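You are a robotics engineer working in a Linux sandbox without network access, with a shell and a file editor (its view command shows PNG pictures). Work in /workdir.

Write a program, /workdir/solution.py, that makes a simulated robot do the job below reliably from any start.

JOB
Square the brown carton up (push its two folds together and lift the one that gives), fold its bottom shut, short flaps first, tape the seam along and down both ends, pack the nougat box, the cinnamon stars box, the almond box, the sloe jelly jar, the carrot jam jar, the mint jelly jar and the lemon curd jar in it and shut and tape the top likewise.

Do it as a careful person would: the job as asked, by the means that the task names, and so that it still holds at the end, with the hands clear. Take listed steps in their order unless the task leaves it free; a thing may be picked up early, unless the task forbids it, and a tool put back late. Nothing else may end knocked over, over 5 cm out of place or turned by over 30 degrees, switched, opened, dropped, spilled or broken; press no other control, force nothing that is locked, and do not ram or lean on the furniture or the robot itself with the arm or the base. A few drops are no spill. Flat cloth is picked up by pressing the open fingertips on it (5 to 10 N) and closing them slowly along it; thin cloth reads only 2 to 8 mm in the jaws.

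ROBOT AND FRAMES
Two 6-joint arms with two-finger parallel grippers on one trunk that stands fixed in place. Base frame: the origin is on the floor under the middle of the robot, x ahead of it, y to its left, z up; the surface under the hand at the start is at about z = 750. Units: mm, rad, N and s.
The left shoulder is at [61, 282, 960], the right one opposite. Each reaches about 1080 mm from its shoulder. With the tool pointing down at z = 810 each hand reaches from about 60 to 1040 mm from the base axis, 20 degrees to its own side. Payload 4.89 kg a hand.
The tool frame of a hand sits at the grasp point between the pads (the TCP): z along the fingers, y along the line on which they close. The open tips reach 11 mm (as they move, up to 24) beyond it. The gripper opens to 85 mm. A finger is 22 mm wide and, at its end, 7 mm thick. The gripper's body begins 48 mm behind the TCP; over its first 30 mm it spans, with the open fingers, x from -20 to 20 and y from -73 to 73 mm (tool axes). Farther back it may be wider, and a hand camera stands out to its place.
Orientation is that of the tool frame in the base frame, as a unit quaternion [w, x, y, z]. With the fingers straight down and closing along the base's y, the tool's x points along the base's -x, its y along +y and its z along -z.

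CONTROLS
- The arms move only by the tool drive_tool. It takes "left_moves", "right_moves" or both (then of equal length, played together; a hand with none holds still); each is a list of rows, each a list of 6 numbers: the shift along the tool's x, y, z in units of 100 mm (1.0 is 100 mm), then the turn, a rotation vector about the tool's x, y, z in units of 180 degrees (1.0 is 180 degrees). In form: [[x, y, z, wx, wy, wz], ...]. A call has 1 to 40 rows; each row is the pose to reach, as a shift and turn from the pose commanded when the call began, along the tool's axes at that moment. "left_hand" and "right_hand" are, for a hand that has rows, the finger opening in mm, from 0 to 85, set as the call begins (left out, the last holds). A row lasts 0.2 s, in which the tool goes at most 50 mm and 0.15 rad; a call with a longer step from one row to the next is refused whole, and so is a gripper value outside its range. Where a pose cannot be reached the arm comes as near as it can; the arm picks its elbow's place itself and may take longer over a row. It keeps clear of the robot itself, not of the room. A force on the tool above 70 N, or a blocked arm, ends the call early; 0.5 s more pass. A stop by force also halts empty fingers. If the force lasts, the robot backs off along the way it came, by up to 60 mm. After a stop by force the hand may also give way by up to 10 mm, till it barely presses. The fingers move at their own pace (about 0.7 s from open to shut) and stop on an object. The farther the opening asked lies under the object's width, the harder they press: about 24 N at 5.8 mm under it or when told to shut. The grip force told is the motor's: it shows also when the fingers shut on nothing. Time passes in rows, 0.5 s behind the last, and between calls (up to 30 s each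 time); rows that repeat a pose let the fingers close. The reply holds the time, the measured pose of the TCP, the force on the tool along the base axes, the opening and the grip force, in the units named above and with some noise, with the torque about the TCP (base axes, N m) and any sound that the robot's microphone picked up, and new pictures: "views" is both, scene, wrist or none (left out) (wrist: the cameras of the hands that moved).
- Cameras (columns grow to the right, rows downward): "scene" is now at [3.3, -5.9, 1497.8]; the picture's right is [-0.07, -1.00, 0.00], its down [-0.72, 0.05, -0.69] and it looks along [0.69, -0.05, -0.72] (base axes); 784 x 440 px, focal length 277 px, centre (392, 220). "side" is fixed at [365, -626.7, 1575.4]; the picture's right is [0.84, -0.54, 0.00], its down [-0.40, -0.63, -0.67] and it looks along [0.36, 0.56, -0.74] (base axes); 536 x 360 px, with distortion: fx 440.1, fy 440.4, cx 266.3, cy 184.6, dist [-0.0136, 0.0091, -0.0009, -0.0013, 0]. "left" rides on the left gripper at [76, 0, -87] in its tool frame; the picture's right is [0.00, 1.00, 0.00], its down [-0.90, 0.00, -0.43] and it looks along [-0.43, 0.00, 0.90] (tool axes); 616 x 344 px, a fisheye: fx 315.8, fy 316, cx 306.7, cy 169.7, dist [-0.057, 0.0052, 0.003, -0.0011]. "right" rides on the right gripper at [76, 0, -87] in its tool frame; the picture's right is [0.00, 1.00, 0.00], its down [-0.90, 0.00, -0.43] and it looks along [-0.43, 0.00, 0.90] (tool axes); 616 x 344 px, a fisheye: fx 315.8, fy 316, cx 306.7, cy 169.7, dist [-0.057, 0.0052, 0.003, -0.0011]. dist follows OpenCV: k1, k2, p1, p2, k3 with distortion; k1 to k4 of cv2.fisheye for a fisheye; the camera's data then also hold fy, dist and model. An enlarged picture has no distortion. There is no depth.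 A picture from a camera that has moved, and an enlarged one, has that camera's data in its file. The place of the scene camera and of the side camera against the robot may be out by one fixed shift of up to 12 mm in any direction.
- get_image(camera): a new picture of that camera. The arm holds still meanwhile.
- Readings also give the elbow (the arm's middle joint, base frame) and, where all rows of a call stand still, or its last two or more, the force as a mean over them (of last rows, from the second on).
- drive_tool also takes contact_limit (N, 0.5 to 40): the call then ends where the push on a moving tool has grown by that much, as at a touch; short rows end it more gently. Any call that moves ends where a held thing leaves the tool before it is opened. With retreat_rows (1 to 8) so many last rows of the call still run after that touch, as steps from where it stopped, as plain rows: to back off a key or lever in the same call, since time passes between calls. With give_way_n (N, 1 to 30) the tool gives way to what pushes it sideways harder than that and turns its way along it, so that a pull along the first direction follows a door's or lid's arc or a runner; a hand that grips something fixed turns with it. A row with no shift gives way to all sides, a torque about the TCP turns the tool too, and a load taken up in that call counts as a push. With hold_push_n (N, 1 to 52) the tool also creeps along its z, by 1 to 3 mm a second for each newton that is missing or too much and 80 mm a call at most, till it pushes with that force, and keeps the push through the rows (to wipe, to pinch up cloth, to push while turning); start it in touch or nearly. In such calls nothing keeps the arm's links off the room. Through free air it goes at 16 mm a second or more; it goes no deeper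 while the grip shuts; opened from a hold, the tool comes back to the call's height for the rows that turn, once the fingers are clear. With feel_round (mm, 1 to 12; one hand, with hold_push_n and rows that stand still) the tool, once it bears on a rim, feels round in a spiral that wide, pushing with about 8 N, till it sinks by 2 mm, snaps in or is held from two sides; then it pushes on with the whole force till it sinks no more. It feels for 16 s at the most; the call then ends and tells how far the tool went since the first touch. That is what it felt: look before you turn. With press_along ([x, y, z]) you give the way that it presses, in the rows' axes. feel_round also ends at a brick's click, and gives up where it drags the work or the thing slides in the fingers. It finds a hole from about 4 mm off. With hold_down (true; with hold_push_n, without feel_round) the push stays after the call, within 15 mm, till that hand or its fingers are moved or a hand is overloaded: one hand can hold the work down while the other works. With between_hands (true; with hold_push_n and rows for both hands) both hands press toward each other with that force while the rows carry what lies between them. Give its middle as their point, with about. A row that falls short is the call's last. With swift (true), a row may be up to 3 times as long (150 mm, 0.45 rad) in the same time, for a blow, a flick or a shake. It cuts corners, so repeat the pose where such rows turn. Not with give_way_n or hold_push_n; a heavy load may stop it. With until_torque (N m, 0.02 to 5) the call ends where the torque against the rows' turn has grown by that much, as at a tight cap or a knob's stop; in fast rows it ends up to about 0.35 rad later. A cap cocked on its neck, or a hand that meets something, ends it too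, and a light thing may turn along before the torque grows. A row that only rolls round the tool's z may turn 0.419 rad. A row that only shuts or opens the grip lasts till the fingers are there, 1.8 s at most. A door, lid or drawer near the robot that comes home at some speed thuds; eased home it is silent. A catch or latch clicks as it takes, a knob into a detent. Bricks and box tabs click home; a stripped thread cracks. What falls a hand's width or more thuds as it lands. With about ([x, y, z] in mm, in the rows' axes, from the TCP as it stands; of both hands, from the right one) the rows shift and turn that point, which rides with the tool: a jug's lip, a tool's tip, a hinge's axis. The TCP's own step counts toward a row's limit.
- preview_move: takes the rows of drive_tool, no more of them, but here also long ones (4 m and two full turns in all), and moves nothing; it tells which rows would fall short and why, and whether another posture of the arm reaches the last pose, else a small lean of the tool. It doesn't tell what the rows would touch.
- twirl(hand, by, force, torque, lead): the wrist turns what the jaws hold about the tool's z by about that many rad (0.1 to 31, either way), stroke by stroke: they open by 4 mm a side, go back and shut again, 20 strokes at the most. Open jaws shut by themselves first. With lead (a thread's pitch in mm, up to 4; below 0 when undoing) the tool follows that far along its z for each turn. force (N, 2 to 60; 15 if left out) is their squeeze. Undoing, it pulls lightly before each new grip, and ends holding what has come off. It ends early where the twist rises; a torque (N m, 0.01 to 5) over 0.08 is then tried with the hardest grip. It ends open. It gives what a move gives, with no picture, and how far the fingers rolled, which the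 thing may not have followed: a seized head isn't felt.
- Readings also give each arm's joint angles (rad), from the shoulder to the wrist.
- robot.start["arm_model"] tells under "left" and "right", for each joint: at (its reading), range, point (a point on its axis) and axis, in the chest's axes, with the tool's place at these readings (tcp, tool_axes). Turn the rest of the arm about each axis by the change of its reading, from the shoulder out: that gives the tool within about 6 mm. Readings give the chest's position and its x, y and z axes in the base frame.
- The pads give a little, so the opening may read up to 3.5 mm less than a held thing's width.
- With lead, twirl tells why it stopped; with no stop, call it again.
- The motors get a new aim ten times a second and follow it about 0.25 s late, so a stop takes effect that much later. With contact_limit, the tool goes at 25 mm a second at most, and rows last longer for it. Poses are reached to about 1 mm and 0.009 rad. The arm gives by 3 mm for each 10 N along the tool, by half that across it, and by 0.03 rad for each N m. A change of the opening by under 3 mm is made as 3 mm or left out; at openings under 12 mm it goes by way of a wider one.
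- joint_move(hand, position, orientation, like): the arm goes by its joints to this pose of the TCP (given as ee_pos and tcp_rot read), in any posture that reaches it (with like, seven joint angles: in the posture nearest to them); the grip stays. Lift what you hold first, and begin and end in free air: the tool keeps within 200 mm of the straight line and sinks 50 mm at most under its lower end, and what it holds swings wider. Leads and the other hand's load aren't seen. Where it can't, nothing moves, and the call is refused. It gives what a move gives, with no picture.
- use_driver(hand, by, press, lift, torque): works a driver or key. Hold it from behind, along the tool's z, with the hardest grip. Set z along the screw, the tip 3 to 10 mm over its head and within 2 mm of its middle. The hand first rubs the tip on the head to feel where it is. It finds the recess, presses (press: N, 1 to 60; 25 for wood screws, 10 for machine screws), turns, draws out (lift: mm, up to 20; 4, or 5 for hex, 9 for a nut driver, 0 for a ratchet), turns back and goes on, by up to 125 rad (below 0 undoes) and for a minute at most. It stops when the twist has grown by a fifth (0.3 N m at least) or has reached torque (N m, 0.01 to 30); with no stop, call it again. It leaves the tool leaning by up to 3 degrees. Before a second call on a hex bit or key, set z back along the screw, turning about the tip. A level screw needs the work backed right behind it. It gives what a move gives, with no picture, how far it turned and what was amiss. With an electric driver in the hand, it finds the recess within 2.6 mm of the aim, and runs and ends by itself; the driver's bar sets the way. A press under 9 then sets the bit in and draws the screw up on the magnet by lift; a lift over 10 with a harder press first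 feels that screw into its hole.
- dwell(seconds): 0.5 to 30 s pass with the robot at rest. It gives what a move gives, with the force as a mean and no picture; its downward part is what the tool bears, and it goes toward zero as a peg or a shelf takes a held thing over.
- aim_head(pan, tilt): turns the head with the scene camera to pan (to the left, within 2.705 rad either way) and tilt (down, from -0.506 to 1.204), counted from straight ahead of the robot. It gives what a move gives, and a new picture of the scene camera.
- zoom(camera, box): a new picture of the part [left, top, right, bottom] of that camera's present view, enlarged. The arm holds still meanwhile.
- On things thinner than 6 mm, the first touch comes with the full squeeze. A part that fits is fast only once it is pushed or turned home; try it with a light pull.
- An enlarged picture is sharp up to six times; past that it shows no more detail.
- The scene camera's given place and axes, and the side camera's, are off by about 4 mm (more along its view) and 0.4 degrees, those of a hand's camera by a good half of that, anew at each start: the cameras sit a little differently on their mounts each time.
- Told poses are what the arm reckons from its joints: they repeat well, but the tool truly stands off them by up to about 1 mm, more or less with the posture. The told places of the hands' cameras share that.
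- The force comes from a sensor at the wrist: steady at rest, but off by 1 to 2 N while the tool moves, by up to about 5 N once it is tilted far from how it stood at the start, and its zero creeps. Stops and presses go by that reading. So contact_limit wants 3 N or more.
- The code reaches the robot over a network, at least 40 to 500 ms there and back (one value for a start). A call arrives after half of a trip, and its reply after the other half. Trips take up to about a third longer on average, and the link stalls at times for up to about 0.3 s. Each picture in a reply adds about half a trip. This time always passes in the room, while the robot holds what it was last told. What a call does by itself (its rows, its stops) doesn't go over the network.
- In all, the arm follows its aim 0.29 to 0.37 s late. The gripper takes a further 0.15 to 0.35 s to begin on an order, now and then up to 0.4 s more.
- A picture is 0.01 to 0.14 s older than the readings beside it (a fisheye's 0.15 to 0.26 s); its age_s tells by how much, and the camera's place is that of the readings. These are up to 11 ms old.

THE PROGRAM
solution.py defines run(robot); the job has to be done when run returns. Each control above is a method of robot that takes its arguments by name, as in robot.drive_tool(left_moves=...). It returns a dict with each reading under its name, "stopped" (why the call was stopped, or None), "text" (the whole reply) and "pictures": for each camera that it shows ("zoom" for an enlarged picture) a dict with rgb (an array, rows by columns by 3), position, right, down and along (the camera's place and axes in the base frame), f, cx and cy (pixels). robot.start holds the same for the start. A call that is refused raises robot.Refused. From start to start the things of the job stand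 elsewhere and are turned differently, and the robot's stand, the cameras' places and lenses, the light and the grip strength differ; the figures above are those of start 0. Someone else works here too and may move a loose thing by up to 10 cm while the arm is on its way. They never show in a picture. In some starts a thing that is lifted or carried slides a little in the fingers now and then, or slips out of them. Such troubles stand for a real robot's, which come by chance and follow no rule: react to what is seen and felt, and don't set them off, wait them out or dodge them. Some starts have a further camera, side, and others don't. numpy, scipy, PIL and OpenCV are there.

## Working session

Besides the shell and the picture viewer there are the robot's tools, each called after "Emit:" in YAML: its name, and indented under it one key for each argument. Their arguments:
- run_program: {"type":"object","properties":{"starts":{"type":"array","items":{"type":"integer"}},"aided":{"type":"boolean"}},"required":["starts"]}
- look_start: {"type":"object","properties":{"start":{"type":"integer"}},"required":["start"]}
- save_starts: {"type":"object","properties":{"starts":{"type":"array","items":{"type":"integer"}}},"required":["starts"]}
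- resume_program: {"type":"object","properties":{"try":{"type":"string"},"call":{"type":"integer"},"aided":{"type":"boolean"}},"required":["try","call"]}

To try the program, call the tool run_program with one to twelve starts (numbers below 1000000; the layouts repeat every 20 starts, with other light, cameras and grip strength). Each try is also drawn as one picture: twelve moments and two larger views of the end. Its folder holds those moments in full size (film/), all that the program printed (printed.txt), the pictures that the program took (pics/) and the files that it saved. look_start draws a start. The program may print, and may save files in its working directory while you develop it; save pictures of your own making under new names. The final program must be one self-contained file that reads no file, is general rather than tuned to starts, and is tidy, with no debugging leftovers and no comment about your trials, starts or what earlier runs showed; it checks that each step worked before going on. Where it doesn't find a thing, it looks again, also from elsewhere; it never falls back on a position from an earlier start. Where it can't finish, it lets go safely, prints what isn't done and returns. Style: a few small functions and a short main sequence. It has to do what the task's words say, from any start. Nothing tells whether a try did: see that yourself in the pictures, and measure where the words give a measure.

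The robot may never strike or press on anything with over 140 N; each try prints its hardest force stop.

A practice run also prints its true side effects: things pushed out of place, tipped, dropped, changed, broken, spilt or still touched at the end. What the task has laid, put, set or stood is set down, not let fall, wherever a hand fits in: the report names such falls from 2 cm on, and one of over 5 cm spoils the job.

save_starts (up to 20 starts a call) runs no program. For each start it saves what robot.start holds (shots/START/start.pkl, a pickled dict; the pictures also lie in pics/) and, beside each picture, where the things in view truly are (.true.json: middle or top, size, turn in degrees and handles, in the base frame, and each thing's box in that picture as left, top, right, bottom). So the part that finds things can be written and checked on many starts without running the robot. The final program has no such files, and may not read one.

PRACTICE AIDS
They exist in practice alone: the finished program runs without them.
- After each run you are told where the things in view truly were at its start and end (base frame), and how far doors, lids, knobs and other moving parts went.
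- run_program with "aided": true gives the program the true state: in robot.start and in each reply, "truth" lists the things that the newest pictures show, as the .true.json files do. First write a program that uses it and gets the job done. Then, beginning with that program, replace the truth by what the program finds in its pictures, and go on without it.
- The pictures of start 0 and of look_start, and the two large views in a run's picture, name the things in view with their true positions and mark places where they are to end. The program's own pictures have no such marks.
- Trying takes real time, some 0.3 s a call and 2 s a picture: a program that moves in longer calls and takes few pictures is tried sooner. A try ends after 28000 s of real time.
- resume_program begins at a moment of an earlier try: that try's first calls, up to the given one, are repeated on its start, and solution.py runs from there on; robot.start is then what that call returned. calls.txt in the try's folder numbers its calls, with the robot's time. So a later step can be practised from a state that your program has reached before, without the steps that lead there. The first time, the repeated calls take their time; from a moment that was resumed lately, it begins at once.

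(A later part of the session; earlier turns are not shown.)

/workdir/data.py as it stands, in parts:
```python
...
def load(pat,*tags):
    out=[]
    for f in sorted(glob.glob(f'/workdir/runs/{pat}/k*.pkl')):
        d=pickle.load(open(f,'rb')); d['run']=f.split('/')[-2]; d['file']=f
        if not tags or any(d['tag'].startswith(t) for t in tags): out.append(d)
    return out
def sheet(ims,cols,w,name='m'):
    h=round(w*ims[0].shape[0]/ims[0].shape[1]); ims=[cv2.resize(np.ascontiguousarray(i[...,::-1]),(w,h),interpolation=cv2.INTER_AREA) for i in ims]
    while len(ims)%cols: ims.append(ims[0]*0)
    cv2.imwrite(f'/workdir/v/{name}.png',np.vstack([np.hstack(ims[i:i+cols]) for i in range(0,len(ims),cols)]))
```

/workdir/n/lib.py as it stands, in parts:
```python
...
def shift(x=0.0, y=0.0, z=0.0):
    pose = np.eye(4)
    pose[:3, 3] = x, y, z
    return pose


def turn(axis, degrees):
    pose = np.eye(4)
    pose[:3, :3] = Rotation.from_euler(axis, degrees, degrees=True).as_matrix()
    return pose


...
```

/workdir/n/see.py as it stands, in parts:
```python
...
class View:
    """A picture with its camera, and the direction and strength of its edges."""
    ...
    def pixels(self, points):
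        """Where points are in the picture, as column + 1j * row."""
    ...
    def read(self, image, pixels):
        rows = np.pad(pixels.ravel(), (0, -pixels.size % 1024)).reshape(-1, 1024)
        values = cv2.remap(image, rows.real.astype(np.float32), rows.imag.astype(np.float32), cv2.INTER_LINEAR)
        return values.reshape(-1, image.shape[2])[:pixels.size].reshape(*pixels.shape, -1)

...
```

```bash
cd /workdir; for s in 20 21 22 23 24 25; do grep -B3 -A6 -m1 "pressed" runs/032_start$s/log.txt | cut -c1-230; echo; done | head -70; grep -h "heard" runs/036_start49/log.txt | cut -c1-170; grep -n "gun\b" runs/036_start49/log.txt | grep -v "top tape" | cut -c1-150 | head -70
```

```text
T0 1798479432.8541186
park t=2.6 w=12 L [539.6, 359.8, 1129.9] F[-0.1, 0.2, 0.7] w85.2 | R [539.7, -320.3, 1130.1] F[-0.1, 0.9, 0.5] w85.2 | 
      carton[655, 138, 764] y-90 t0 carton inside[613, 137, 838] y-90 t red tape gun[659, -204, 791] y3.0 t0 lw=2
pressed t=9.1 w=76 L [635.3, 252.3, 788.1] F[0.1, 32.3, 0.1] w0.0 | R [636.0, -124.0, 788.0] F[0.4, -31.5, 2.3] w0.0 | 
rel t=18.7 w=197 L [614.6, 234.9, 880.0] F[0.4, 0.0, -0.5] w0.0 | R [614.9, -187.9, 947.8] F[-0.6, 1.3, 0.0] w0.0 | 
      carton[654, 77, 764] y-90 t0 carton inside[612, 77, 838] y-90 t lw=36 red tape gun[659, -204, 791] y3.0 t0 rw=36 Kw=144
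pinched t=26.5 w=240 L [550.9, 123.1, 810.4] F[0.6, -3.7, 1.9] w3.6 | R [551.3, -77.0, 798.1] F[1.1, 0.7, 0.3] w3.6 | 
down t=36.4 w=328 L [576.6, 152.5, 998.0] F[1.7, 1.1, -1.1] w3.6 | R [561.7, -61.4, 999.5] F[-0.1, 1.7, 0.8] w3.6 | ["stopped in row 2 (right hand): the force on the tool changed by as much as was asked; the commanded pose now lie
      carton[499, 46, 888] y-90 t91 carton inside[574, 46, 929] y-90 t lw=90 rw=90 Kw=90
yawed t=47.7 w=401 L [478.1, 156.6, 1078.2] F[1.3, 0.2, -0.2] w50.4 | R [663.9, -145.5, 1070.3] F[0.0, -0.1, 0.0] w43.9 | 

T0 1798479536.89065
park t=2.4 w=12 L [539.2, 359.8, 1129.6] F[0.2, -0.5, 0.4] w85.2 | R [539.4, -319.8, 1130.0] F[-0.3, 0.3, -0.4] w85.2 | 
      carton inside[663, 87, 838] y-90 t red tape gun[709, -254, 791] y3.0 t0
pressed t=9.0 w=77 L [685.9, 201.7, 788.5] F[0.4, 27.3, 1.0] w0.0 | R [686.2, -173.4, 788.2] F[-0.2, -28.5, 1.0] w0.0 | 
rel t=18.5 w=180 L [664.8, 184.6, 880.6] F[-0.4, -1.3, 1.6] w0.0 | R [664.8, -238.2, 948.3] F[-0.3, 0.6, 0.8] w0.0 | 
      carton[705, 28, 764] y-90 t0 carton inside[663, 28, 838] y-90 t lw=35 red tape gun[709, -254, 791] y3.0 t0 rw=35 Kw=145
pinched t=26.2 w=224 L [602.9, 72.9, 810.6] F[0.8, 2.5, -2.3] w3.6 | R [602.4, -126.1, 798.4] F[-0.7, 1.2, -0.6] w3.6 | 
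down t=36.2 w=305 L [627.3, 107.3, 996.9] F[-1.3, -1.8, 1.2] w3.6 | R [611.4, -106.5, 999.0] F[0.0, -0.3, 3.3] w3.6 | ["stopped in row 3 (right hand): the force on the tool changed by as much as was asked; the commanded pose now l
      carton[551, 1, 886] y-90 t90 carton inside[625, 0, 928] y-90 t lw=90 rw=90 Kw=90
yawed t=47.3 w=389 L [526.7, 111.9, 1077.2] F[-2.0, -2.1, 2.8] w50.4 | R [714.7, -190.1, 1070.0] F[0.5, -0.1, -0.3] w43.9 | 

T0 1798479345.0817306
park t=2.5 w=8 L [540.0, 360.1, 1129.8] F[-0.7, 0.3, -0.6] w85.2 | R [539.8, -319.7, 1130.1] F[-0.2, -0.3, -0.3] w85.2 | 
      carton[555, 187, 764] y-90 t0 carton inside[513, 187, 838] y-90 t red tape gun[559, -154, 791] y3.0 t0 lw=2
pressed t=12.5 w=66 L [536.5, 291.3, 803.0] F[-8.2, -3.9, 38.8] w0.0 | R [535.0, -63.1, 787.8] F[0.3, 0.2, -0.4] w0.0 | 
rel t=22.8 w=166 L [515.1, 284.6, 879.7] F[-0.2, 0.7, 0.4] w0.0 | R [515.7, -137.9, 947.4] F[-0.9, 0.6, -1.2] w0.0 | 
      carton[558, 170, 764] y-90 t0 carton inside[516, 170, 838] y-90 t lw=2 red tape gun[559, -154, 791] y3.0 t0
FAILED stopped in row 20 (left hand): the arm was blocked (arm near the robot's body); the commanded pose is now the measured one t=28.7 w=204 L [409.9, 194.6, 803.7] F[-1.0, -1.9, -2.9] w38.0 | R [411.0, -23.7, 802.6] F[2.2, 1.8,
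      carton[558, 170, 764] y-90 t0 carton inside[516, 170, 838] y-90 t lw=2 rw=2 Kw=178

T0 1798479544.4857223
park t=2.6 w=12 L [540.0, 360.6, 1129.7] F[0.6, 0.0, -0.2] w85.2 | R [540.0, -319.5, 1129.9] F[-0.1, 0.2, 0.4] w85.2 | 
      carton[555, 137, 764] y-90 t0 carton inside[513, 137, 838] y-90 t red tape gun[558, -204, 791] y3.0 t0 lw=2
pressed t=12.9 w=92 L [535.3, 252.3, 788.5] F[-1.3, 31.9, 3.4] w0.0 | R [535.2, -123.2, 788.7] F[0.0, -30.4, 3.4] w0.0 | 
rel t=23.6 w=207 L [514.3, 234.8, 880.2] F[-1.5, -0.3, 0.1] w0.0 | R [514.8, -187.6, 948.1] F[-0.2, 0.4, -1.0] w0.0 | 
      carton[555, 79, 764] y-90 t0 carton inside[512, 79, 838] y-90 t lw=35 red tape gun[558, -204, 791] y3.0 t0 rw=35 Kw=145
pinched t=33.7 w=262 L [450.5, 125.1, 810.1] F[2.0, 2.1, 0.9] w3.5 | R [450.8, -75.3, 798.2] F[-5.4, -0.2, 5.7] w3.5 | 
down t=44.4 w=351 L [502.2, 152.7, 996.7] F[0.3, 1.2, 1.0] w3.5 | R [486.2, -61.3, 999.2] F[2.3, -0.4, 2.4] w3.5 | ["stopped in row 3 (right hand): the force on the tool changed by as much as was asked; the commanded pose now lies
      carton[426, 46, 885] y-90 t90 carton inside[500, 45, 927] y-90 t lw=90 rw=90 Kw=90
yawed t=57.9 w=448 L [401.7, 155.9, 1077.4] F[-1.8, -1.3, 0.4] w50.0 | R [589.9, -145.2, 1069.5] F[-0.6, -0.8, 1.3] w44.0 | 

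T0 1798479352.2427533
park t=2.6 w=10 L [540.0, 360.1, 1130.0] F[-0.2, -0.1, -0.4] w85.3 | R [539.7, -319.3, 1130.0] F[0.4, 0.4, -0.8] w85.3 | 
      carton[605, 87, 764] y-90 t0 carton inside[563, 87, 838] y-90 t red tape gun[608, -254, 791] y3.0 t0 rw=2 lw=2 Kw=178
pressed t=11.8 w=64 L [585.3, 202.0, 787.9] F[-0.5, 30.9, 2.7] w0.0 | R [584.9, -173.0, 788.0] F[0.7, -30.4, 2.0] w0.0 | 
rel t=22.3 w=206 L [564.4, 185.0, 880.1] F[-0.1, 0.0, 0.1] w0.0 | R [564.4, -237.8, 948.2] F[-0.6, 0.7, -0.4] w0.0 | 
      carton[605, 29, 764] y-90 t0 carton inside[563, 29, 838] y-90 t lw=36 red tape gun[608, -254, 791] y3.0 t0 rw=36 Kw=144
pinched t=31.8 w=269 L [502.0, 75.3, 811.1] F[-0.2, -2.4, -0.1] w3.6 | R [502.0, -124.1, 798.7] F[-0.8, -1.3, 0.6] w3.6 | 
down t=42.5 w=371 L [527.0, 107.7, 996.6] F[0.7, -0.6, 0.4] w3.6 | R [511.0, -106.2, 998.3] F[-1.2, 0.8, 2.8] w3.6 | ["stopped in row 3 (right hand): the force on the tool changed by as much as was asked; the commanded pose now li
      carton[451, 2, 886] y-90 t90 carton inside[526, 1, 928] y-90 t lw=90 rw=90 Kw=90
yawed t=55.3 w=465 L [427.1, 110.9, 1077.3] F[-0.4, -0.1, 0.1] w49.6 | R [614.6, -190.3, 1069.8] F[1.1, -0.5, 1.1] w44.0 | 

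T0 1798479434.5197365
park t=2.6 w=12 L [539.7, 360.3, 1129.5] F[-0.1, -0.3, 0.2] w85.2 | R [539.7, -319.9, 1129.9] F[-0.5, -0.1, -0.6] w85.2 | 
      carton[555, 87, 764] y-90 t0 carton inside[513, 87, 838] y-90 t red tape gun[558, -254, 791] y3.0 t0 lw=2 Kw=178
pressed t=12.8 w=93 L [535.6, 202.1, 788.7] F[0.0, 33.2, 1.1] w0.0 | R [535.7, -173.0, 788.4] F[0.2, -32.7, 1.9] w0.0 | 
rel t=23.4 w=224 L [515.3, 184.8, 880.4] F[-0.2, 1.1, 0.9] w0.0 | R [514.8, -237.6, 947.8] F[0.1, -0.9, -0.6] w0.0 | 
      carton[555, 28, 764] y-90 t0 carton inside[513, 28, 838] y-90 t lw=37 red tape gun[558, -254, 791] y3.0 t0 rw=37 Kw=143
FAILED a pose was out of reach t=29.3 w=249 L [407.7, 62.5, 836.4] F[0.4, -1.9, -0.1] w38.0 | R [407.7, -150.1, 834.9] F[-1.0, 1.7, 1.0] w38.0 | ["right hand out of reach, approached as far as the arm can: row 17 (row 17: the arm 
      carton[555, 28, 764] y-90 t0 carton inside[513, 28, 838] y-90 t rw=37 lw=37 Kw=143

  #67 t157 R4 [726.0 -19.2 1076.5] F[5.1 3.8 -5.1] w22.0 g29.5 ['heard: rip', 'stops so far: 1, the hardest at 76 N']
  #68 t159 R4 [724.4 -19.5 1118.6] F[4.5 2.2 -5.5] w22.0 g30.1 ['heard: rip', 'stops so far: 1, the hardest at 76 N']
  #70 t162 R3 [595.4 -5.4 1131.7] F[-0.9 3.0 2.4] w22.0 g30.0 ['heard: rip', 'stops so far: 1, the hardest at 76 N']
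  #71 t164 R5 [527.6 1.2 1131.0] F[1.1 2.6 -0.6] w22.0 g29.4 ['heard: rip', 'stops so far: 1, the hardest at 76 N']
  #75 t175 R16 [292.8 25.8 1066.9] F[-0.4 2.3 -6.2] w22.0 g29.6 ['heard: rip, rip', 'stops so far: 1, the hardest at 76 N']
  #76 t176 R3 [306.0 24.2 1065.9] F[-4.8 3.7 -6.6] w22.0 g29.6 ['heard: rip', 'stops so far: 1, the hardest at 76 N']
  #77 t179 R10 [353.7 19.8 1057.5] F[-8.0 4.2 -4.9] w22.4 g29.7 ['heard: rip, snap', 'stops so far: 1, the hardest at 76 N']
  #238 t504 R4 [723.9 -7.4 1005.3] F[5.5 3.0 -4.1] w22.0 g29.9 ['heard: rip', 'stops so far: 1, the hardest at 76 N']
  #239 t506 R4 [722.9 -7.2 1047.9] F[5.1 3.3 -5.4] w22.0 g29.7 ['heard: rip', 'stops so far: 1, the hardest at 76 N']
  #241 t509 R3 [593.1 -2.5 1060.2] F[-0.5 2.7 2.2] w22.0 g30.0 ['heard: rip', 'stops so far: 1, the hardest at 76 N']
  #242 t511 R5 [524.3 -0.5 1059.7] F[0.1 2.2 0.6] w22.0 g29.1 ['heard: rip', 'stops so far: 1, the hardest at 76 N']
  #246 t522 R16 [289.4 8.3 996.7] F[-0.2 2.9 -6.6] w22.0 g29.9 ['heard: rip, rip', 'stops so far: 1, the hardest at 76 N']
  #247 t523 R3 [301.9 7.4 995.6] F[-4.9 2.9 -6.2] w22.0 g29.6 ['heard: rip', 'stops so far: 1, the hardest at 76 N']
  #248 t526 R10 [350.2 6.9 986.5] F[-7.6 4.0 -6.1] w22.0 g29.9 ['heard: rip, snap, rip, snap', 'stops so far: 1, the hardest at 76 N']
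46:   #29 ~ red tape gun [608.0, -254.0, 791.0] -> [611.0, -252.0, 794.0] yaw 1.0 tilt 9
49:   #31 ~ red tape gun [611.0, -252.0, 794.0] -> [611.0, -259.0, 791.0] yaw 1.0 tilt 0
79:   gun grip [611.0, -258.0, 791.0] 0.0 0 557.6 -275.1 791.7
81:   #60 ~ red tape gun [611.0, -259.0, 791.0] -> [610.0, -298.0, 970.0] yaw 1.0 tilt 1
83:   gun lift [610.0, -298.0, 970.0] 1.0 1 557.1 -315.5 971.4
87:   #65 ~ red tape gun [610.0, -298.0, 970.0] -> [758.0, -21.0, 1020.0] yaw 166.0 tilt 91
88:   gun far [758.0, -21.0, 1020.0] 166.0 91 745.6 -20.3 1075.2
90:   #67 ~ red tape gun [758.0, -21.0, 1020.0] -> [740.0, -20.0, 1022.0] yaw 163.0 tilt 91
92:   #68 ~ red tape gun [740.0, -20.0, 1022.0] -> [739.0, -21.0, 1064.0] yaw 171.0 tilt 90
94:   #69 ~ red tape gun [739.0, -21.0, 1064.0] -> [637.0, -9.0, 1099.0] yaw -5.0 tilt 90
96:   #70 ~ red tape gun [637.0, -9.0, 1099.0] -> [637.0, -9.0, 1093.0] yaw -5.0 tilt 90
98:   #71 ~ red tape gun [637.0, -9.0, 1093.0] -> [569.0, -3.0, 1093.0] yaw -6.0 tilt 90
103:   #75 ~ red tape gun [569.0, -3.0, 1093.0] -> [346.0, 19.0, 1051.0] yaw -9.0 tilt 89
105:   #76 ~ red tape gun [346.0, 19.0, 1051.0] -> [359.0, 18.0, 1048.0] yaw -9.0 tilt 89
107:   #77 ~ red tape gun [359.0, 18.0, 1048.0] -> [399.0, 14.0, 1024.0] yaw -9.0 tilt 89
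109:   #78 ~ red tape gun [399.0, 14.0, 1024.0] -> [371.0, 16.0, 1036.0] yaw -10.0 tilt 88
110:   gun end [371.0, 16.0, 1036.0] -10.0 88 325.2 22.7 1067.7
112:   #80 ~ red tape gun [371.0, 16.0, 1036.0] -> [379.0, -65.0, 1065.0] yaw -10.0 tilt 89
114:   #81 ~ red tape gun [379.0, -65.0, 1065.0] -> [492.0, -154.0, 1135.0] yaw -10.0 tilt 88
116:   #82 ~ red tape gun [492.0, -154.0, 1135.0] -> [611.0, -258.0, 791.0] yaw 1.0 tilt 1
300:   gun grip [611.0, -257.0, 791.0] 1.0 0 558.5 -274.7 792.3
302:   #231 ~ red tape gun [611.0, -258.0, 791.0] -> [612.0, -297.0, 971.0] yaw 1.0 tilt 1
304:   gun lift [612.0, -297.0, 970.0] 1.0 0 558.4 -314.6 972.9
308:   #236 ~ red tape gun [612.0, -297.0, 971.0] -> [756.0, -7.0, 949.0] yaw 176.0 tilt 90
309:   gun far [756.0, -7.0, 949.0] 176.0 90 743.6 -7.3 1004.1
311:   #238 ~ red tape gun [756.0, -7.0, 949.0] -> [738.0, -6.0, 951.0] yaw 169.0 tilt 91
313:   #239 ~ red tape gun [738.0, -6.0, 951.0] -> [738.0, -7.0, 994.0] yaw 173.0 tilt 90
315:   #240 ~ red tape gun [738.0, -7.0, 994.0] -> [635.0, -3.0, 1028.0] yaw -2.0 tilt 90
317:   #241 ~ red tape gun [635.0, -3.0, 1028.0] -> [635.0, -3.0, 1022.0] yaw -2.0 tilt 90
319:   #242 ~ red tape gun [635.0, -3.0, 1022.0] -> [566.0, -1.0, 1022.0] yaw -2.0 tilt 90
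324:   #246 ~ red tape gun [566.0, -1.0, 1022.0] -> [344.0, 8.0, 980.0] yaw -2.0 tilt 90
326:   #247 ~ red tape gun [344.0, 8.0, 980.0] -> [356.0, 7.0, 977.0] yaw -1.0 tilt 90
328:   #248 ~ red tape gun [356.0, 7.0, 977.0] -> [396.0, 6.0, 952.0] yaw -1.0 tilt 91
330:   #249 ~ red tape gun [396.0, 6.0, 952.0] -> [369.0, 6.0, 965.0] yaw -2.0 tilt 90
331:   gun end [369.0, 6.0, 965.0] -2.0 90 322.3 7.3 997.1
333:   #251 ~ red tape gun [369.0, 6.0, 965.0] -> [489.0, -164.0, 1064.0] yaw -2.0 tilt 90
335:   #252 ~ red tape gun [489.0, -164.0, 1064.0] -> [612.0, -257.0, 792.0] yaw 1.0 tilt 0
```

```bash
cd /workdir; ls runs/036_start41 runs/036_start41/film runs/036_start40 runs/036_start40/film | head -120; cat runs/036_start41/printed.txt | head; cat data.py
```

```text
runs/036_start40:
calls.txt
film
film.png
k002.pkl
k003.pkl
k006.pkl
k008.pkl
k011.pkl
k013.pkl
k015.pkl
k016.pkl
k017.pkl
k019.pkl
k026.pkl
k028.pkl
k034.pkl
k036.pkl
log.txt
pics
printed.txt
solution.py

runs/036_start40/film:
00_0s.png
01_8s.png
02_16s.png
03_23s.png
04_29s.png
05_38s.png
06_49s.png
07_55s.png
08_61s.png
09_66s.png
10_72s.png
11_72s.png

runs/036_start41:
calls.txt
film
film.png
k002.pkl
k003.pkl
k004.pkl
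k007.pkl
k009.pkl
k012.pkl
k014.pkl
k016.pkl
k017.pkl
k018.pkl
k020.pkl
k027.pkl
k029.pkl
k034.pkl
k035.pkl
k044.pkl
k045.pkl
k048.pkl
k054.pkl
k057.pkl
k061.pkl
k063.pkl
k064.pkl
k069.pkl
k084.pkl
k090.pkl
k091.pkl
k097.pkl
k101.pkl
k103.pkl
k104.pkl
k109.pkl
k123.pkl
k128.pkl
k129.pkl
k130.pkl
k144.pkl
k145.pkl
k148.pkl
k151.pkl
k154.pkl
k161.pkl
k164.pkl
k167.pkl
k174.pkl
k177.pkl
k180.pkl
k187.pkl
k191.pkl
k194.pkl
k201.pkl
k204.pkl
k207.pkl
k214.pkl
k217.pkl
k220.pkl
k227.pkl
k230.pkl
k233.pkl
k240.pkl
k242.pkl
k245.pkl
k251.pkl
k254.pkl
k258.pkl
k260.pkl
k261.pkl
k266.pkl
k281.pkl
k287.pkl
k288.pkl
log.txt
pics
printed.txt
solution.py

runs/036_start41/film:
00_0s.png
01_25s.png
import pickle,glob,cv2,numpy as np
def load(pat,*tags):
    out=[]
    for f in sorted(glob.glob(f'/workdir/runs/{pat}/k*.pkl')):
        d=pickle.load(open(f,'rb')); d['run']=f.split('/')[-2]; d['file']=f
        if not tags or any(d['tag'].startswith(t) for t in tags): out.append(d)
    return out
def sheet(ims,cols,w,name='m'):
    h=round(w*ims[0].shape[0]/ims[0].shape[1]); ims=[cv2.resize(np.ascontiguousarray(i[...,::-1]),(w,h),interpolation=cv2.INTER_AREA) for i in ims]
    while len(ims)%cols: ims.append(ims[0]*0)
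    cv2.imwrite(f'/workdir/v/{name}.png',np.vstack([np.hstack(ims[i:i+cols]) for i in range(0,len(ims),cols)]))
```

```bash
cd /workdir; ls shots/0 shots/0/pics; cat fake2.py | head -80; python3 - <<'E'
import json,glob
for s in range(20):
    T={}
    for f in glob.glob(f'shots/{s}/pics/*.true.json'):
        d=json.load(open(f))
        for t in (d['things'] if isinstance(d,dict) else d): T[t['name']]=t
    c=T.get('brown carton inside'); 
    cx,cy=c['top'][0]+42,c['top'][1]-72.5
    print(s,(cx,cy),[(n[:4],round(t['centre'][0]-cx),round(t['centre'][1]-cy-177.5)) for n,t in T.items() if n.endswith(('jar','box')) and 0<t['centre'][1]-cy-177.5<110 and abs(t['centre'][0]-cx)<130], [(n[:4],round(t['centre'][0]-cx),round(t['centre'][1]-cy+177.5)) for n,t in T.items() if n.endswith(('jar','box','gun')) and 0>t['centre'][1]-cy+177.5>-130 and abs(t['centre'][0]-cx)<130])
E
```

```text
shots/0:
pics
start.pkl

shots/0/pics:
000_left.json
000_left.png
000_left.true.json
000_right.json
000_right.png
000_right.true.json
000_scene.json
000_scene.png
000_scene.true.json
000_side.json
000_side.png
000_side.true.json
"kinematic dry run of the whole job with perfect eyes"
import sys,runpy
G=runpy.run_path('/workdir/fake.py'); globals().update({k:v for k,v in G.items() if not k.startswith('__')})
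def go(n):
    F=Fake(n); M={}
    src=open('/workdir/solution.py').read().replace("if abs(missing) < 5:","if 1:").replace("gap -= 0.22 * missing","gap = -4")
    exec(src,M); shift,turn=M['shift'],M['turn']
    M['require']=lambda *a:None; M['taped']=lambda *a:True; M['Arms'].press_down=lambda *a:None
    def bear(arms,pose,normal,depth,give): arms.move(right=[pose(depth)]*2); return depth
    M['bear_on']=bear
    E=M['Eyes']; E.scene=lambda *a:None; E.confirm=lambda *a:True; E.hand=lambda *a:None
    def fc(s,*st): s.state=st[0]; s.angle=st[0][1]; return True
    E.find_carton=fc
    def survey(arms,eyes):
        arms.park('left','right'); eyes.carton=eyes.home=shift(*(V(655,64.5,762)+F.o))
        eyes.things={k:shift(*t['centre'][:2],826 if 'jar' in k else 822)@turn('z',t['yaw']) for k,t in F.T.items() if 'jar' in k or 'box' in k}
        eyes.things['tape gun']=shift(*(V(696,-193,815)+F.o))@turn('z',3)
    M['survey']=survey; M['refit_top']=lambda view,name,pose,*a:pose; M['camera_error']=lambda *a:0
    F.start['text']=''; F.start['stopped']=None
    arms=M['Arms'](F); eyes=E(arms); import io,contextlib
    for name,step in M['STEPS']:
        if name=='find the things': step=survey
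        if name.startswith('pack'): F.obs.pop(name[9:])
        if name.startswith('tape'): roll=F.obs.pop('roll')
        if name=='open the top': c=eyes.carton[:3,3]
        b=io.StringIO(); n0=F.n
        with contextlib.redirect_stdout(b): step(arms,eyes)
        if name.startswith('tape'): F.obs['roll']=roll
        for l in b.getvalue().splitlines(): print(n,name,'@%d'%n0,l.replace('  !! ','').replace('array','')[:170])
    print(n,'time %.0f'%F.t,'calls',F.n)
for n in sys.argv[1:]: go(int(n))
0 (655.0, 64.5) [('carr', -25, 61)] []
1 (705.0, 14.5) [('lemo', 55, 75)] [('red ', 3, -91)]
2 (555.0, 114.5) [('carr', -94, 107), ('mint', 17, 41)] [('red ', 4, -91)]
3 (555.0, 64.5) [] [('red ', 3, -91)]
4 (605.0, 14.5) [] [('red ', 3, -91)]
5 (555.0, 14.5) [('carr', -45, 96), ('mint', 45, 71)] [('red ', 3, -91)]
6 (655.0, 64.5) [('lemo', -89, 51)] [('red ', 3, -91)]
7 (605.0, 14.5) [('carr', -57, 73), ('lemo', 86, 64)] [('red ', 3, -91)]
8 (655.0, 64.5) [('sloe', -78, 94), ('mint', 96, 65)] [('red ', 3, -91)]
9 (605.0, 14.5) [('carr', 94, 64)] [('red ', 3, -91)]
10 (605.0, 14.5) [('sloe', -105, 30), ('mint', 49, 94)] [('red ', 3, -91)]
11 (600.0, -47.5) [('mint', 70, 54)] [('red ', 1, -92)]
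12 (605.0, 14.5) [('carr', 67, 47), ('mint', -123, 55)] [('red ', 3, -91)]
13 (655.0, 64.5) [('lemo', 91, 61)] [('red ', 3, -91)]
14 (649.0, 29.5) [('carr', -34, 88), ('mint', -110, 75), ('lemo', 69, 63)] [('red ', 2, -92)]
15 (555.0, 64.5) [('mint', -100, 57)] [('red ', 4, -91)]
16 (555.0, 164.5) [('mint', -109, 95)] [('red ', 4, -91)]
17 (599.0, -40.5) [('carr', -78, 96)] [('red ', 2, -91)]
18 (551.0, 77.5) [('carr', -77, 79), ('lemo', 63, 45)] [('red ', 1, -91)]
19 (555.0, 64.5) [('sloe', 104, 60), ('lemo', -105, 73)] [('red ', 3, -91)]
```

View /workdir/runs/036_start41/film.png

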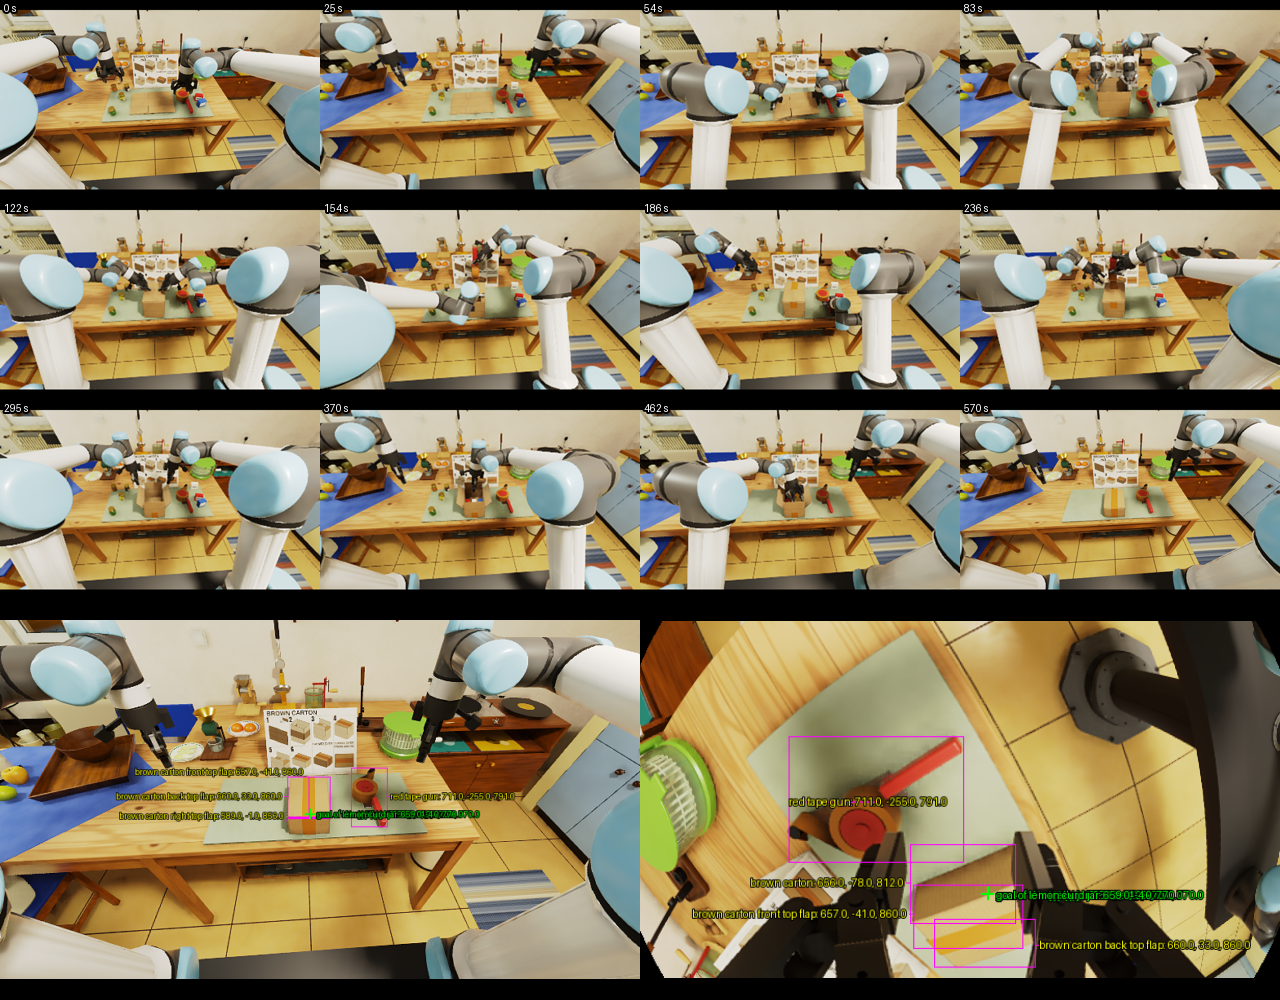

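```bash
cd /workdir; for f in runs/03[0-5]*/log.txt runs/02*/printed.txt runs/03[01]*/printed.txt; do n=$(grep -c "snap" $f); [ "$n" != 0 ] && { echo $f; grep -o "heard: [a-z, ]*" $f | tr '\n' '|' | sed 's/heard: //g'; echo; }; done 2>/dev/null | cut -c1-260
```

```text
runs/023_start14/printed.txt
rip, rip, rip|rip, rip|snap|snap|
runs/024_start14/printed.txt
rip|rip|rip|rip, rip|rip|rip|snap|
runs/025_start14/printed.txt
rip|rip|rip|rip|rip, rip|rip|rip, snap|
runs/026_start14/printed.txt
rip|rip, rip|rip|rip, snap|
runs/027_start14/printed.txt

runs/030_start14/printed.txt
rip|rip|rip|rip|rip, rip|rip|rip, snap, rip, snap|ripheard|ripheard|rip, ripheard|rip, snap, rip, snap|
```

```bash
cd /workdir; python3 - <<'E'
from data import *
D={d['n']:d for d in load('036_start41')}
ims=[D[n]['pic']['rgb'] for n in (91,129,288)]
ims=[i[40:400,230:560] for i in ims]
sheet(ims,3,440,'m')
sheet([D[n]['pic']['rgb'] for n in (61,64,69,84,109,123,266,281)],2,616,'m2')
E
```

```text
(no output)
```

View /workdir/v/m.png

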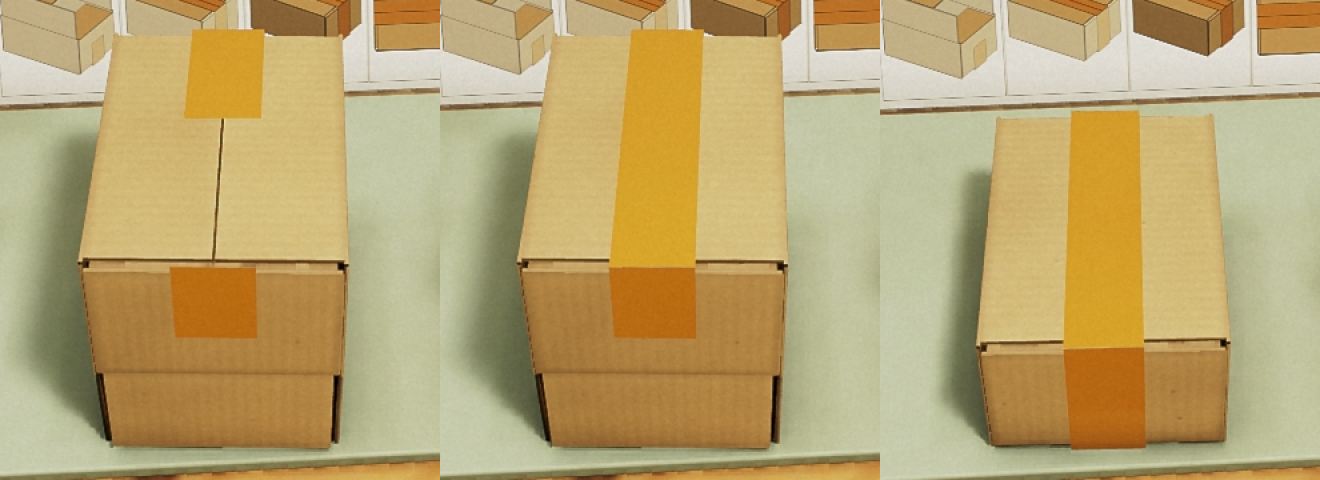

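View /workdir/v/m2.png

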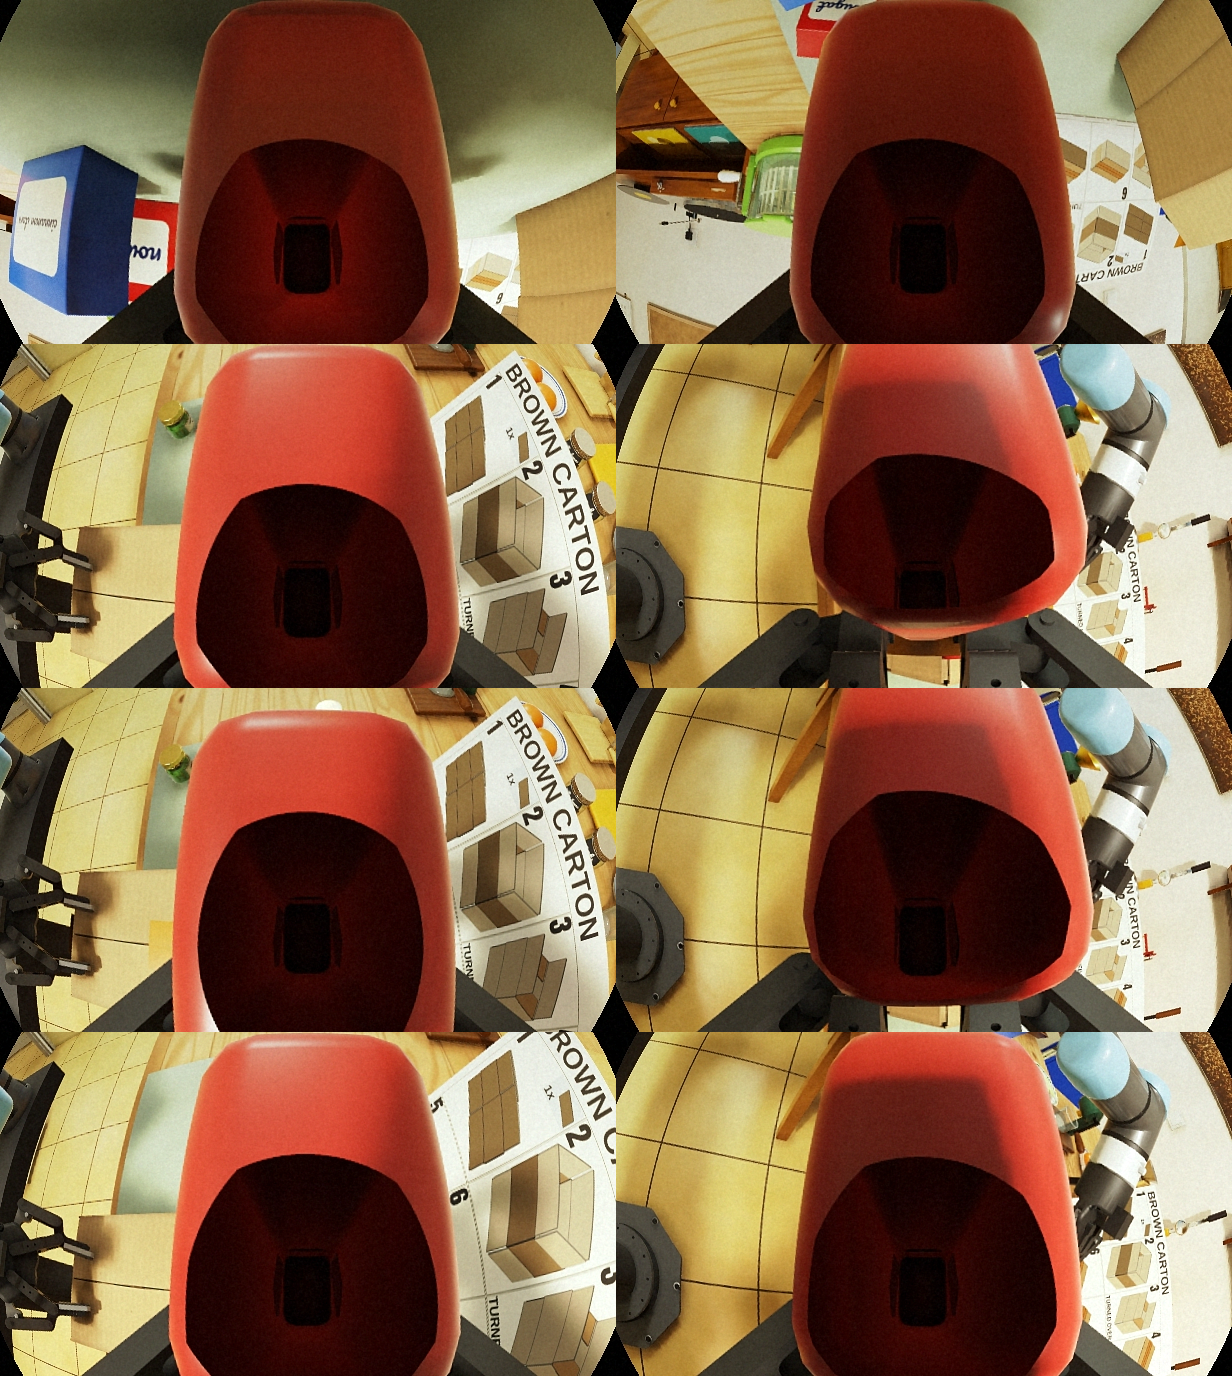

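```bash
cd /workdir; cat > t_gun.py <<'E'
from data import *
exec(open('n/lib.py').read()+open('n/see.py').read())
D={d['n']:d for d in load('036_start41')}
out=[]
for n,z in ((57,815),(57,770)):
    d=D[n]; v=View(d['pic']); hub=shift(744.7,-243.3,815)@turn('z',3.2); R=hub@shift(103.6,-59.6,-24)
    xs,ys=np.meshgrid(np.arange(-230,80,0.5),np.arange(140,-70,-0.5))
    P=np.stack([xs,ys,0*xs+z-791,0*xs+1],-1)@R.T
    px=v.pixels(P[...,:3]); im=cv2.remap(d['pic']['rgb'],px.real.astype('f4'),px.imag.astype('f4'),cv2.INTER_CUBIC)
    for x in range(-200,80,20): cv2.line(im,(int((x+230)*2),0),(int((x+230)*2),8 if x else 420),(0,0,255),1)
    for y in range(-60,140,20): cv2.line(im,(0,int((140-y)*2)),(8 if y else 620,int((140-y)*2)),(0,0,255),1)
    out.append(im)
sheet(out,2,620)
E
python3 t_gun.py; ls v | tail -30; ls *.py *.md *.txt 2>/dev/null | tr '\n' ' '
```

```text
a.png
all.png
b.png
l135_left.png
l145_left.png
l155_left.png
l165_left.png
m.png
m2.png
clr.py data.py depth.py depth2.py fake.py fake2.py gaps.py geo.py mont.py off.py packopt.py pr.py solution.py t1.py t10.py t11.py t2.py t3.py t4.py t5.py t6.py t7.py t8.py t9.py t_gun.py t_sq.py tf.py tf2.py tv.py 
```

View /workdir/v/m.png

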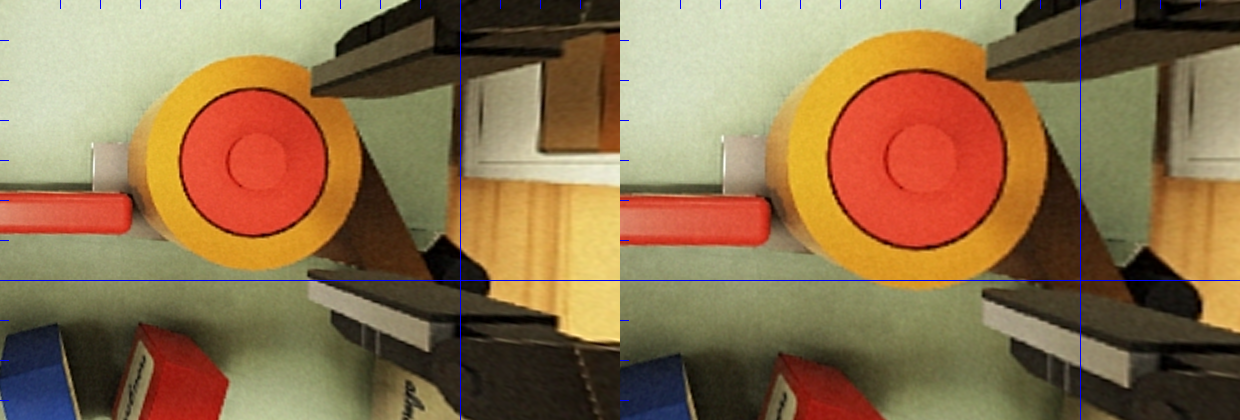

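```bash
cd /workdir; cat > t_gun.py <<'E'
from data import *
exec(open('n/lib.py').read()+open('n/see.py').read())
D={d['n']:d for d in load('036_start41')}
out=[]
for n,z in ((9,815),(14,815),(9,768),(14,768)):
    d=D[n]; v=View(d['pic']); hub=shift(744.7,-243.3,815)@turn('z',3.2); R=hub@shift(103.6,-59.6,-24)
    xs,ys=np.meshgrid(np.arange(-160,50,1/3),np.arange(90,-70,-1/3))
    P=np.stack([xs,ys,0*xs+z-791,0*xs+1],-1)@R.T
    px=v.pixels(P[...,:3]); im=cv2.remap(d['pic']['rgb'],px.real.astype('f4'),px.imag.astype('f4'),cv2.INTER_CUBIC)
    im=(255*(im/255.)**0.6).astype('u1')
    for x in range(-160,50,20): cv2.line(im,(int((x+160)*3),0),(int((x+160)*3),8 if x else 480),(0,0,255),1)
    for y in range(-60,90,20): cv2.line(im,(0,int((90-y)*3)),(8 if y else 630,int((90-y)*3)),(0,0,255),1)
    out.append(im)
sheet(out,2,630)
E
python3 t_gun.py
```

```text
(no output)
```

View /workdir/v/m.png

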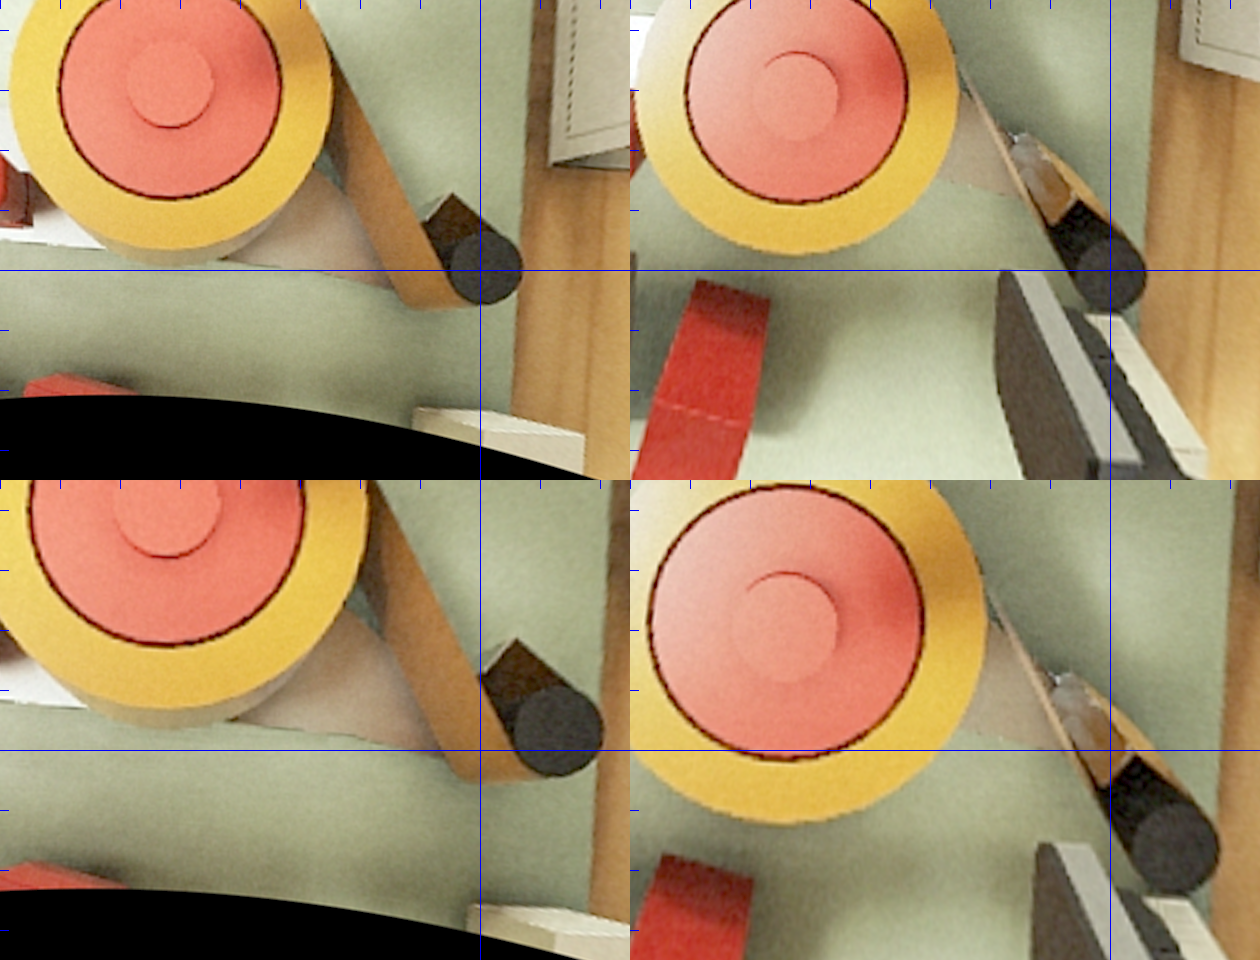

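```bash
cd /workdir; for d in runs/035_start*; do echo "$d: $(grep -E '^==|Trouble' $d/log.txt | sed -E 's/== (pack the )?([a-z]+)[^#]*#([0-9]+) t([0-9]+).*/\2@\4/; s/Trouble: (stopped in )?/!/' | cut -c1-60 | tr '\n' ' ')"; done; grep -n -B2 -A22 "tape the" runs/035_start49/log.txt | cut -c1-170 | head -50
```

```text
runs/035_start40: set@0 find@25 gun@25 pick@50 !row 9 (right hand): the held thing left the tool; the comma !row 7 (right hand): the held thing left the tool; the comma pick@105 pick@130 pick@154 pick@182 pick@207 pick@232 park@256 
runs/035_start41: set@0 find@26 gun@26 pick@50 pick@75 pick@98 pick@123 pick@149 pick@174 pick@197 park@221 
runs/035_start43: set@0 find@31 gun@31 pick@62 pick@95 !the fingers missed the cinnamon stars box !the fingers missed the cinnamon stars box !the fingers missed the cinnamon stars box 
runs/035_start45: set@0 find@25 gun@25 pick@50 pick@74 pick@99 pick@124 pick@152 pick@176 pick@199 park@227 
runs/035_start46: set@0 find@28 gun@28 pick@57 pick@85 pick@114 pick@141 pick@174 pick@201 pick@229 park@256 
runs/035_start47: set@0 find@29 gun@29 pick@61 pick@94 pick@130 !a pose was out of reach !a pose was out of reach !a pose was out of reach 
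runs/035_start49: set@0 find@24 gun@24 pick@51 pick@78 pick@103 !row 3 (right hand): the held thing left the tool; the comma pick@149 pick@179 pick@203 pick@227 !row 6 (left hand): the held thing left the tool; the comman !the lemon curd jar was not found !the lemon curd jar was not found 
runs/035_start50: set@0 find@25 gun@25 pick@51 pick@77 pick@101 pick@126 pick@153 pick@177 pick@201 park@225 
runs/035_start52: set@0 find@27 gun@27 pick@54 !the fingers missed the nougat box pick@101 pick@128 pick@155 pick@185 pick@211 pick@237 park@264 
runs/035_start53: set@0 find@27 gun@27 pick@54 pick@81 pick@108 pick@136 !row 6 (left hand): the held thing left the tool; the comman pick@185 pick@211 pick@238 park@263 
runs/035_start55: set@0 find@27 gun@27 pick@56 !the fingers missed the nougat box pick@105 pick@134 pick@161 pick@192 pick@225 pick@256 park@283 
runs/035_start57: set@0 find@25 gun@25 pick@53 pick@81 pick@108 pick@134 pick@164 pick@190 pick@215 park@240 
```

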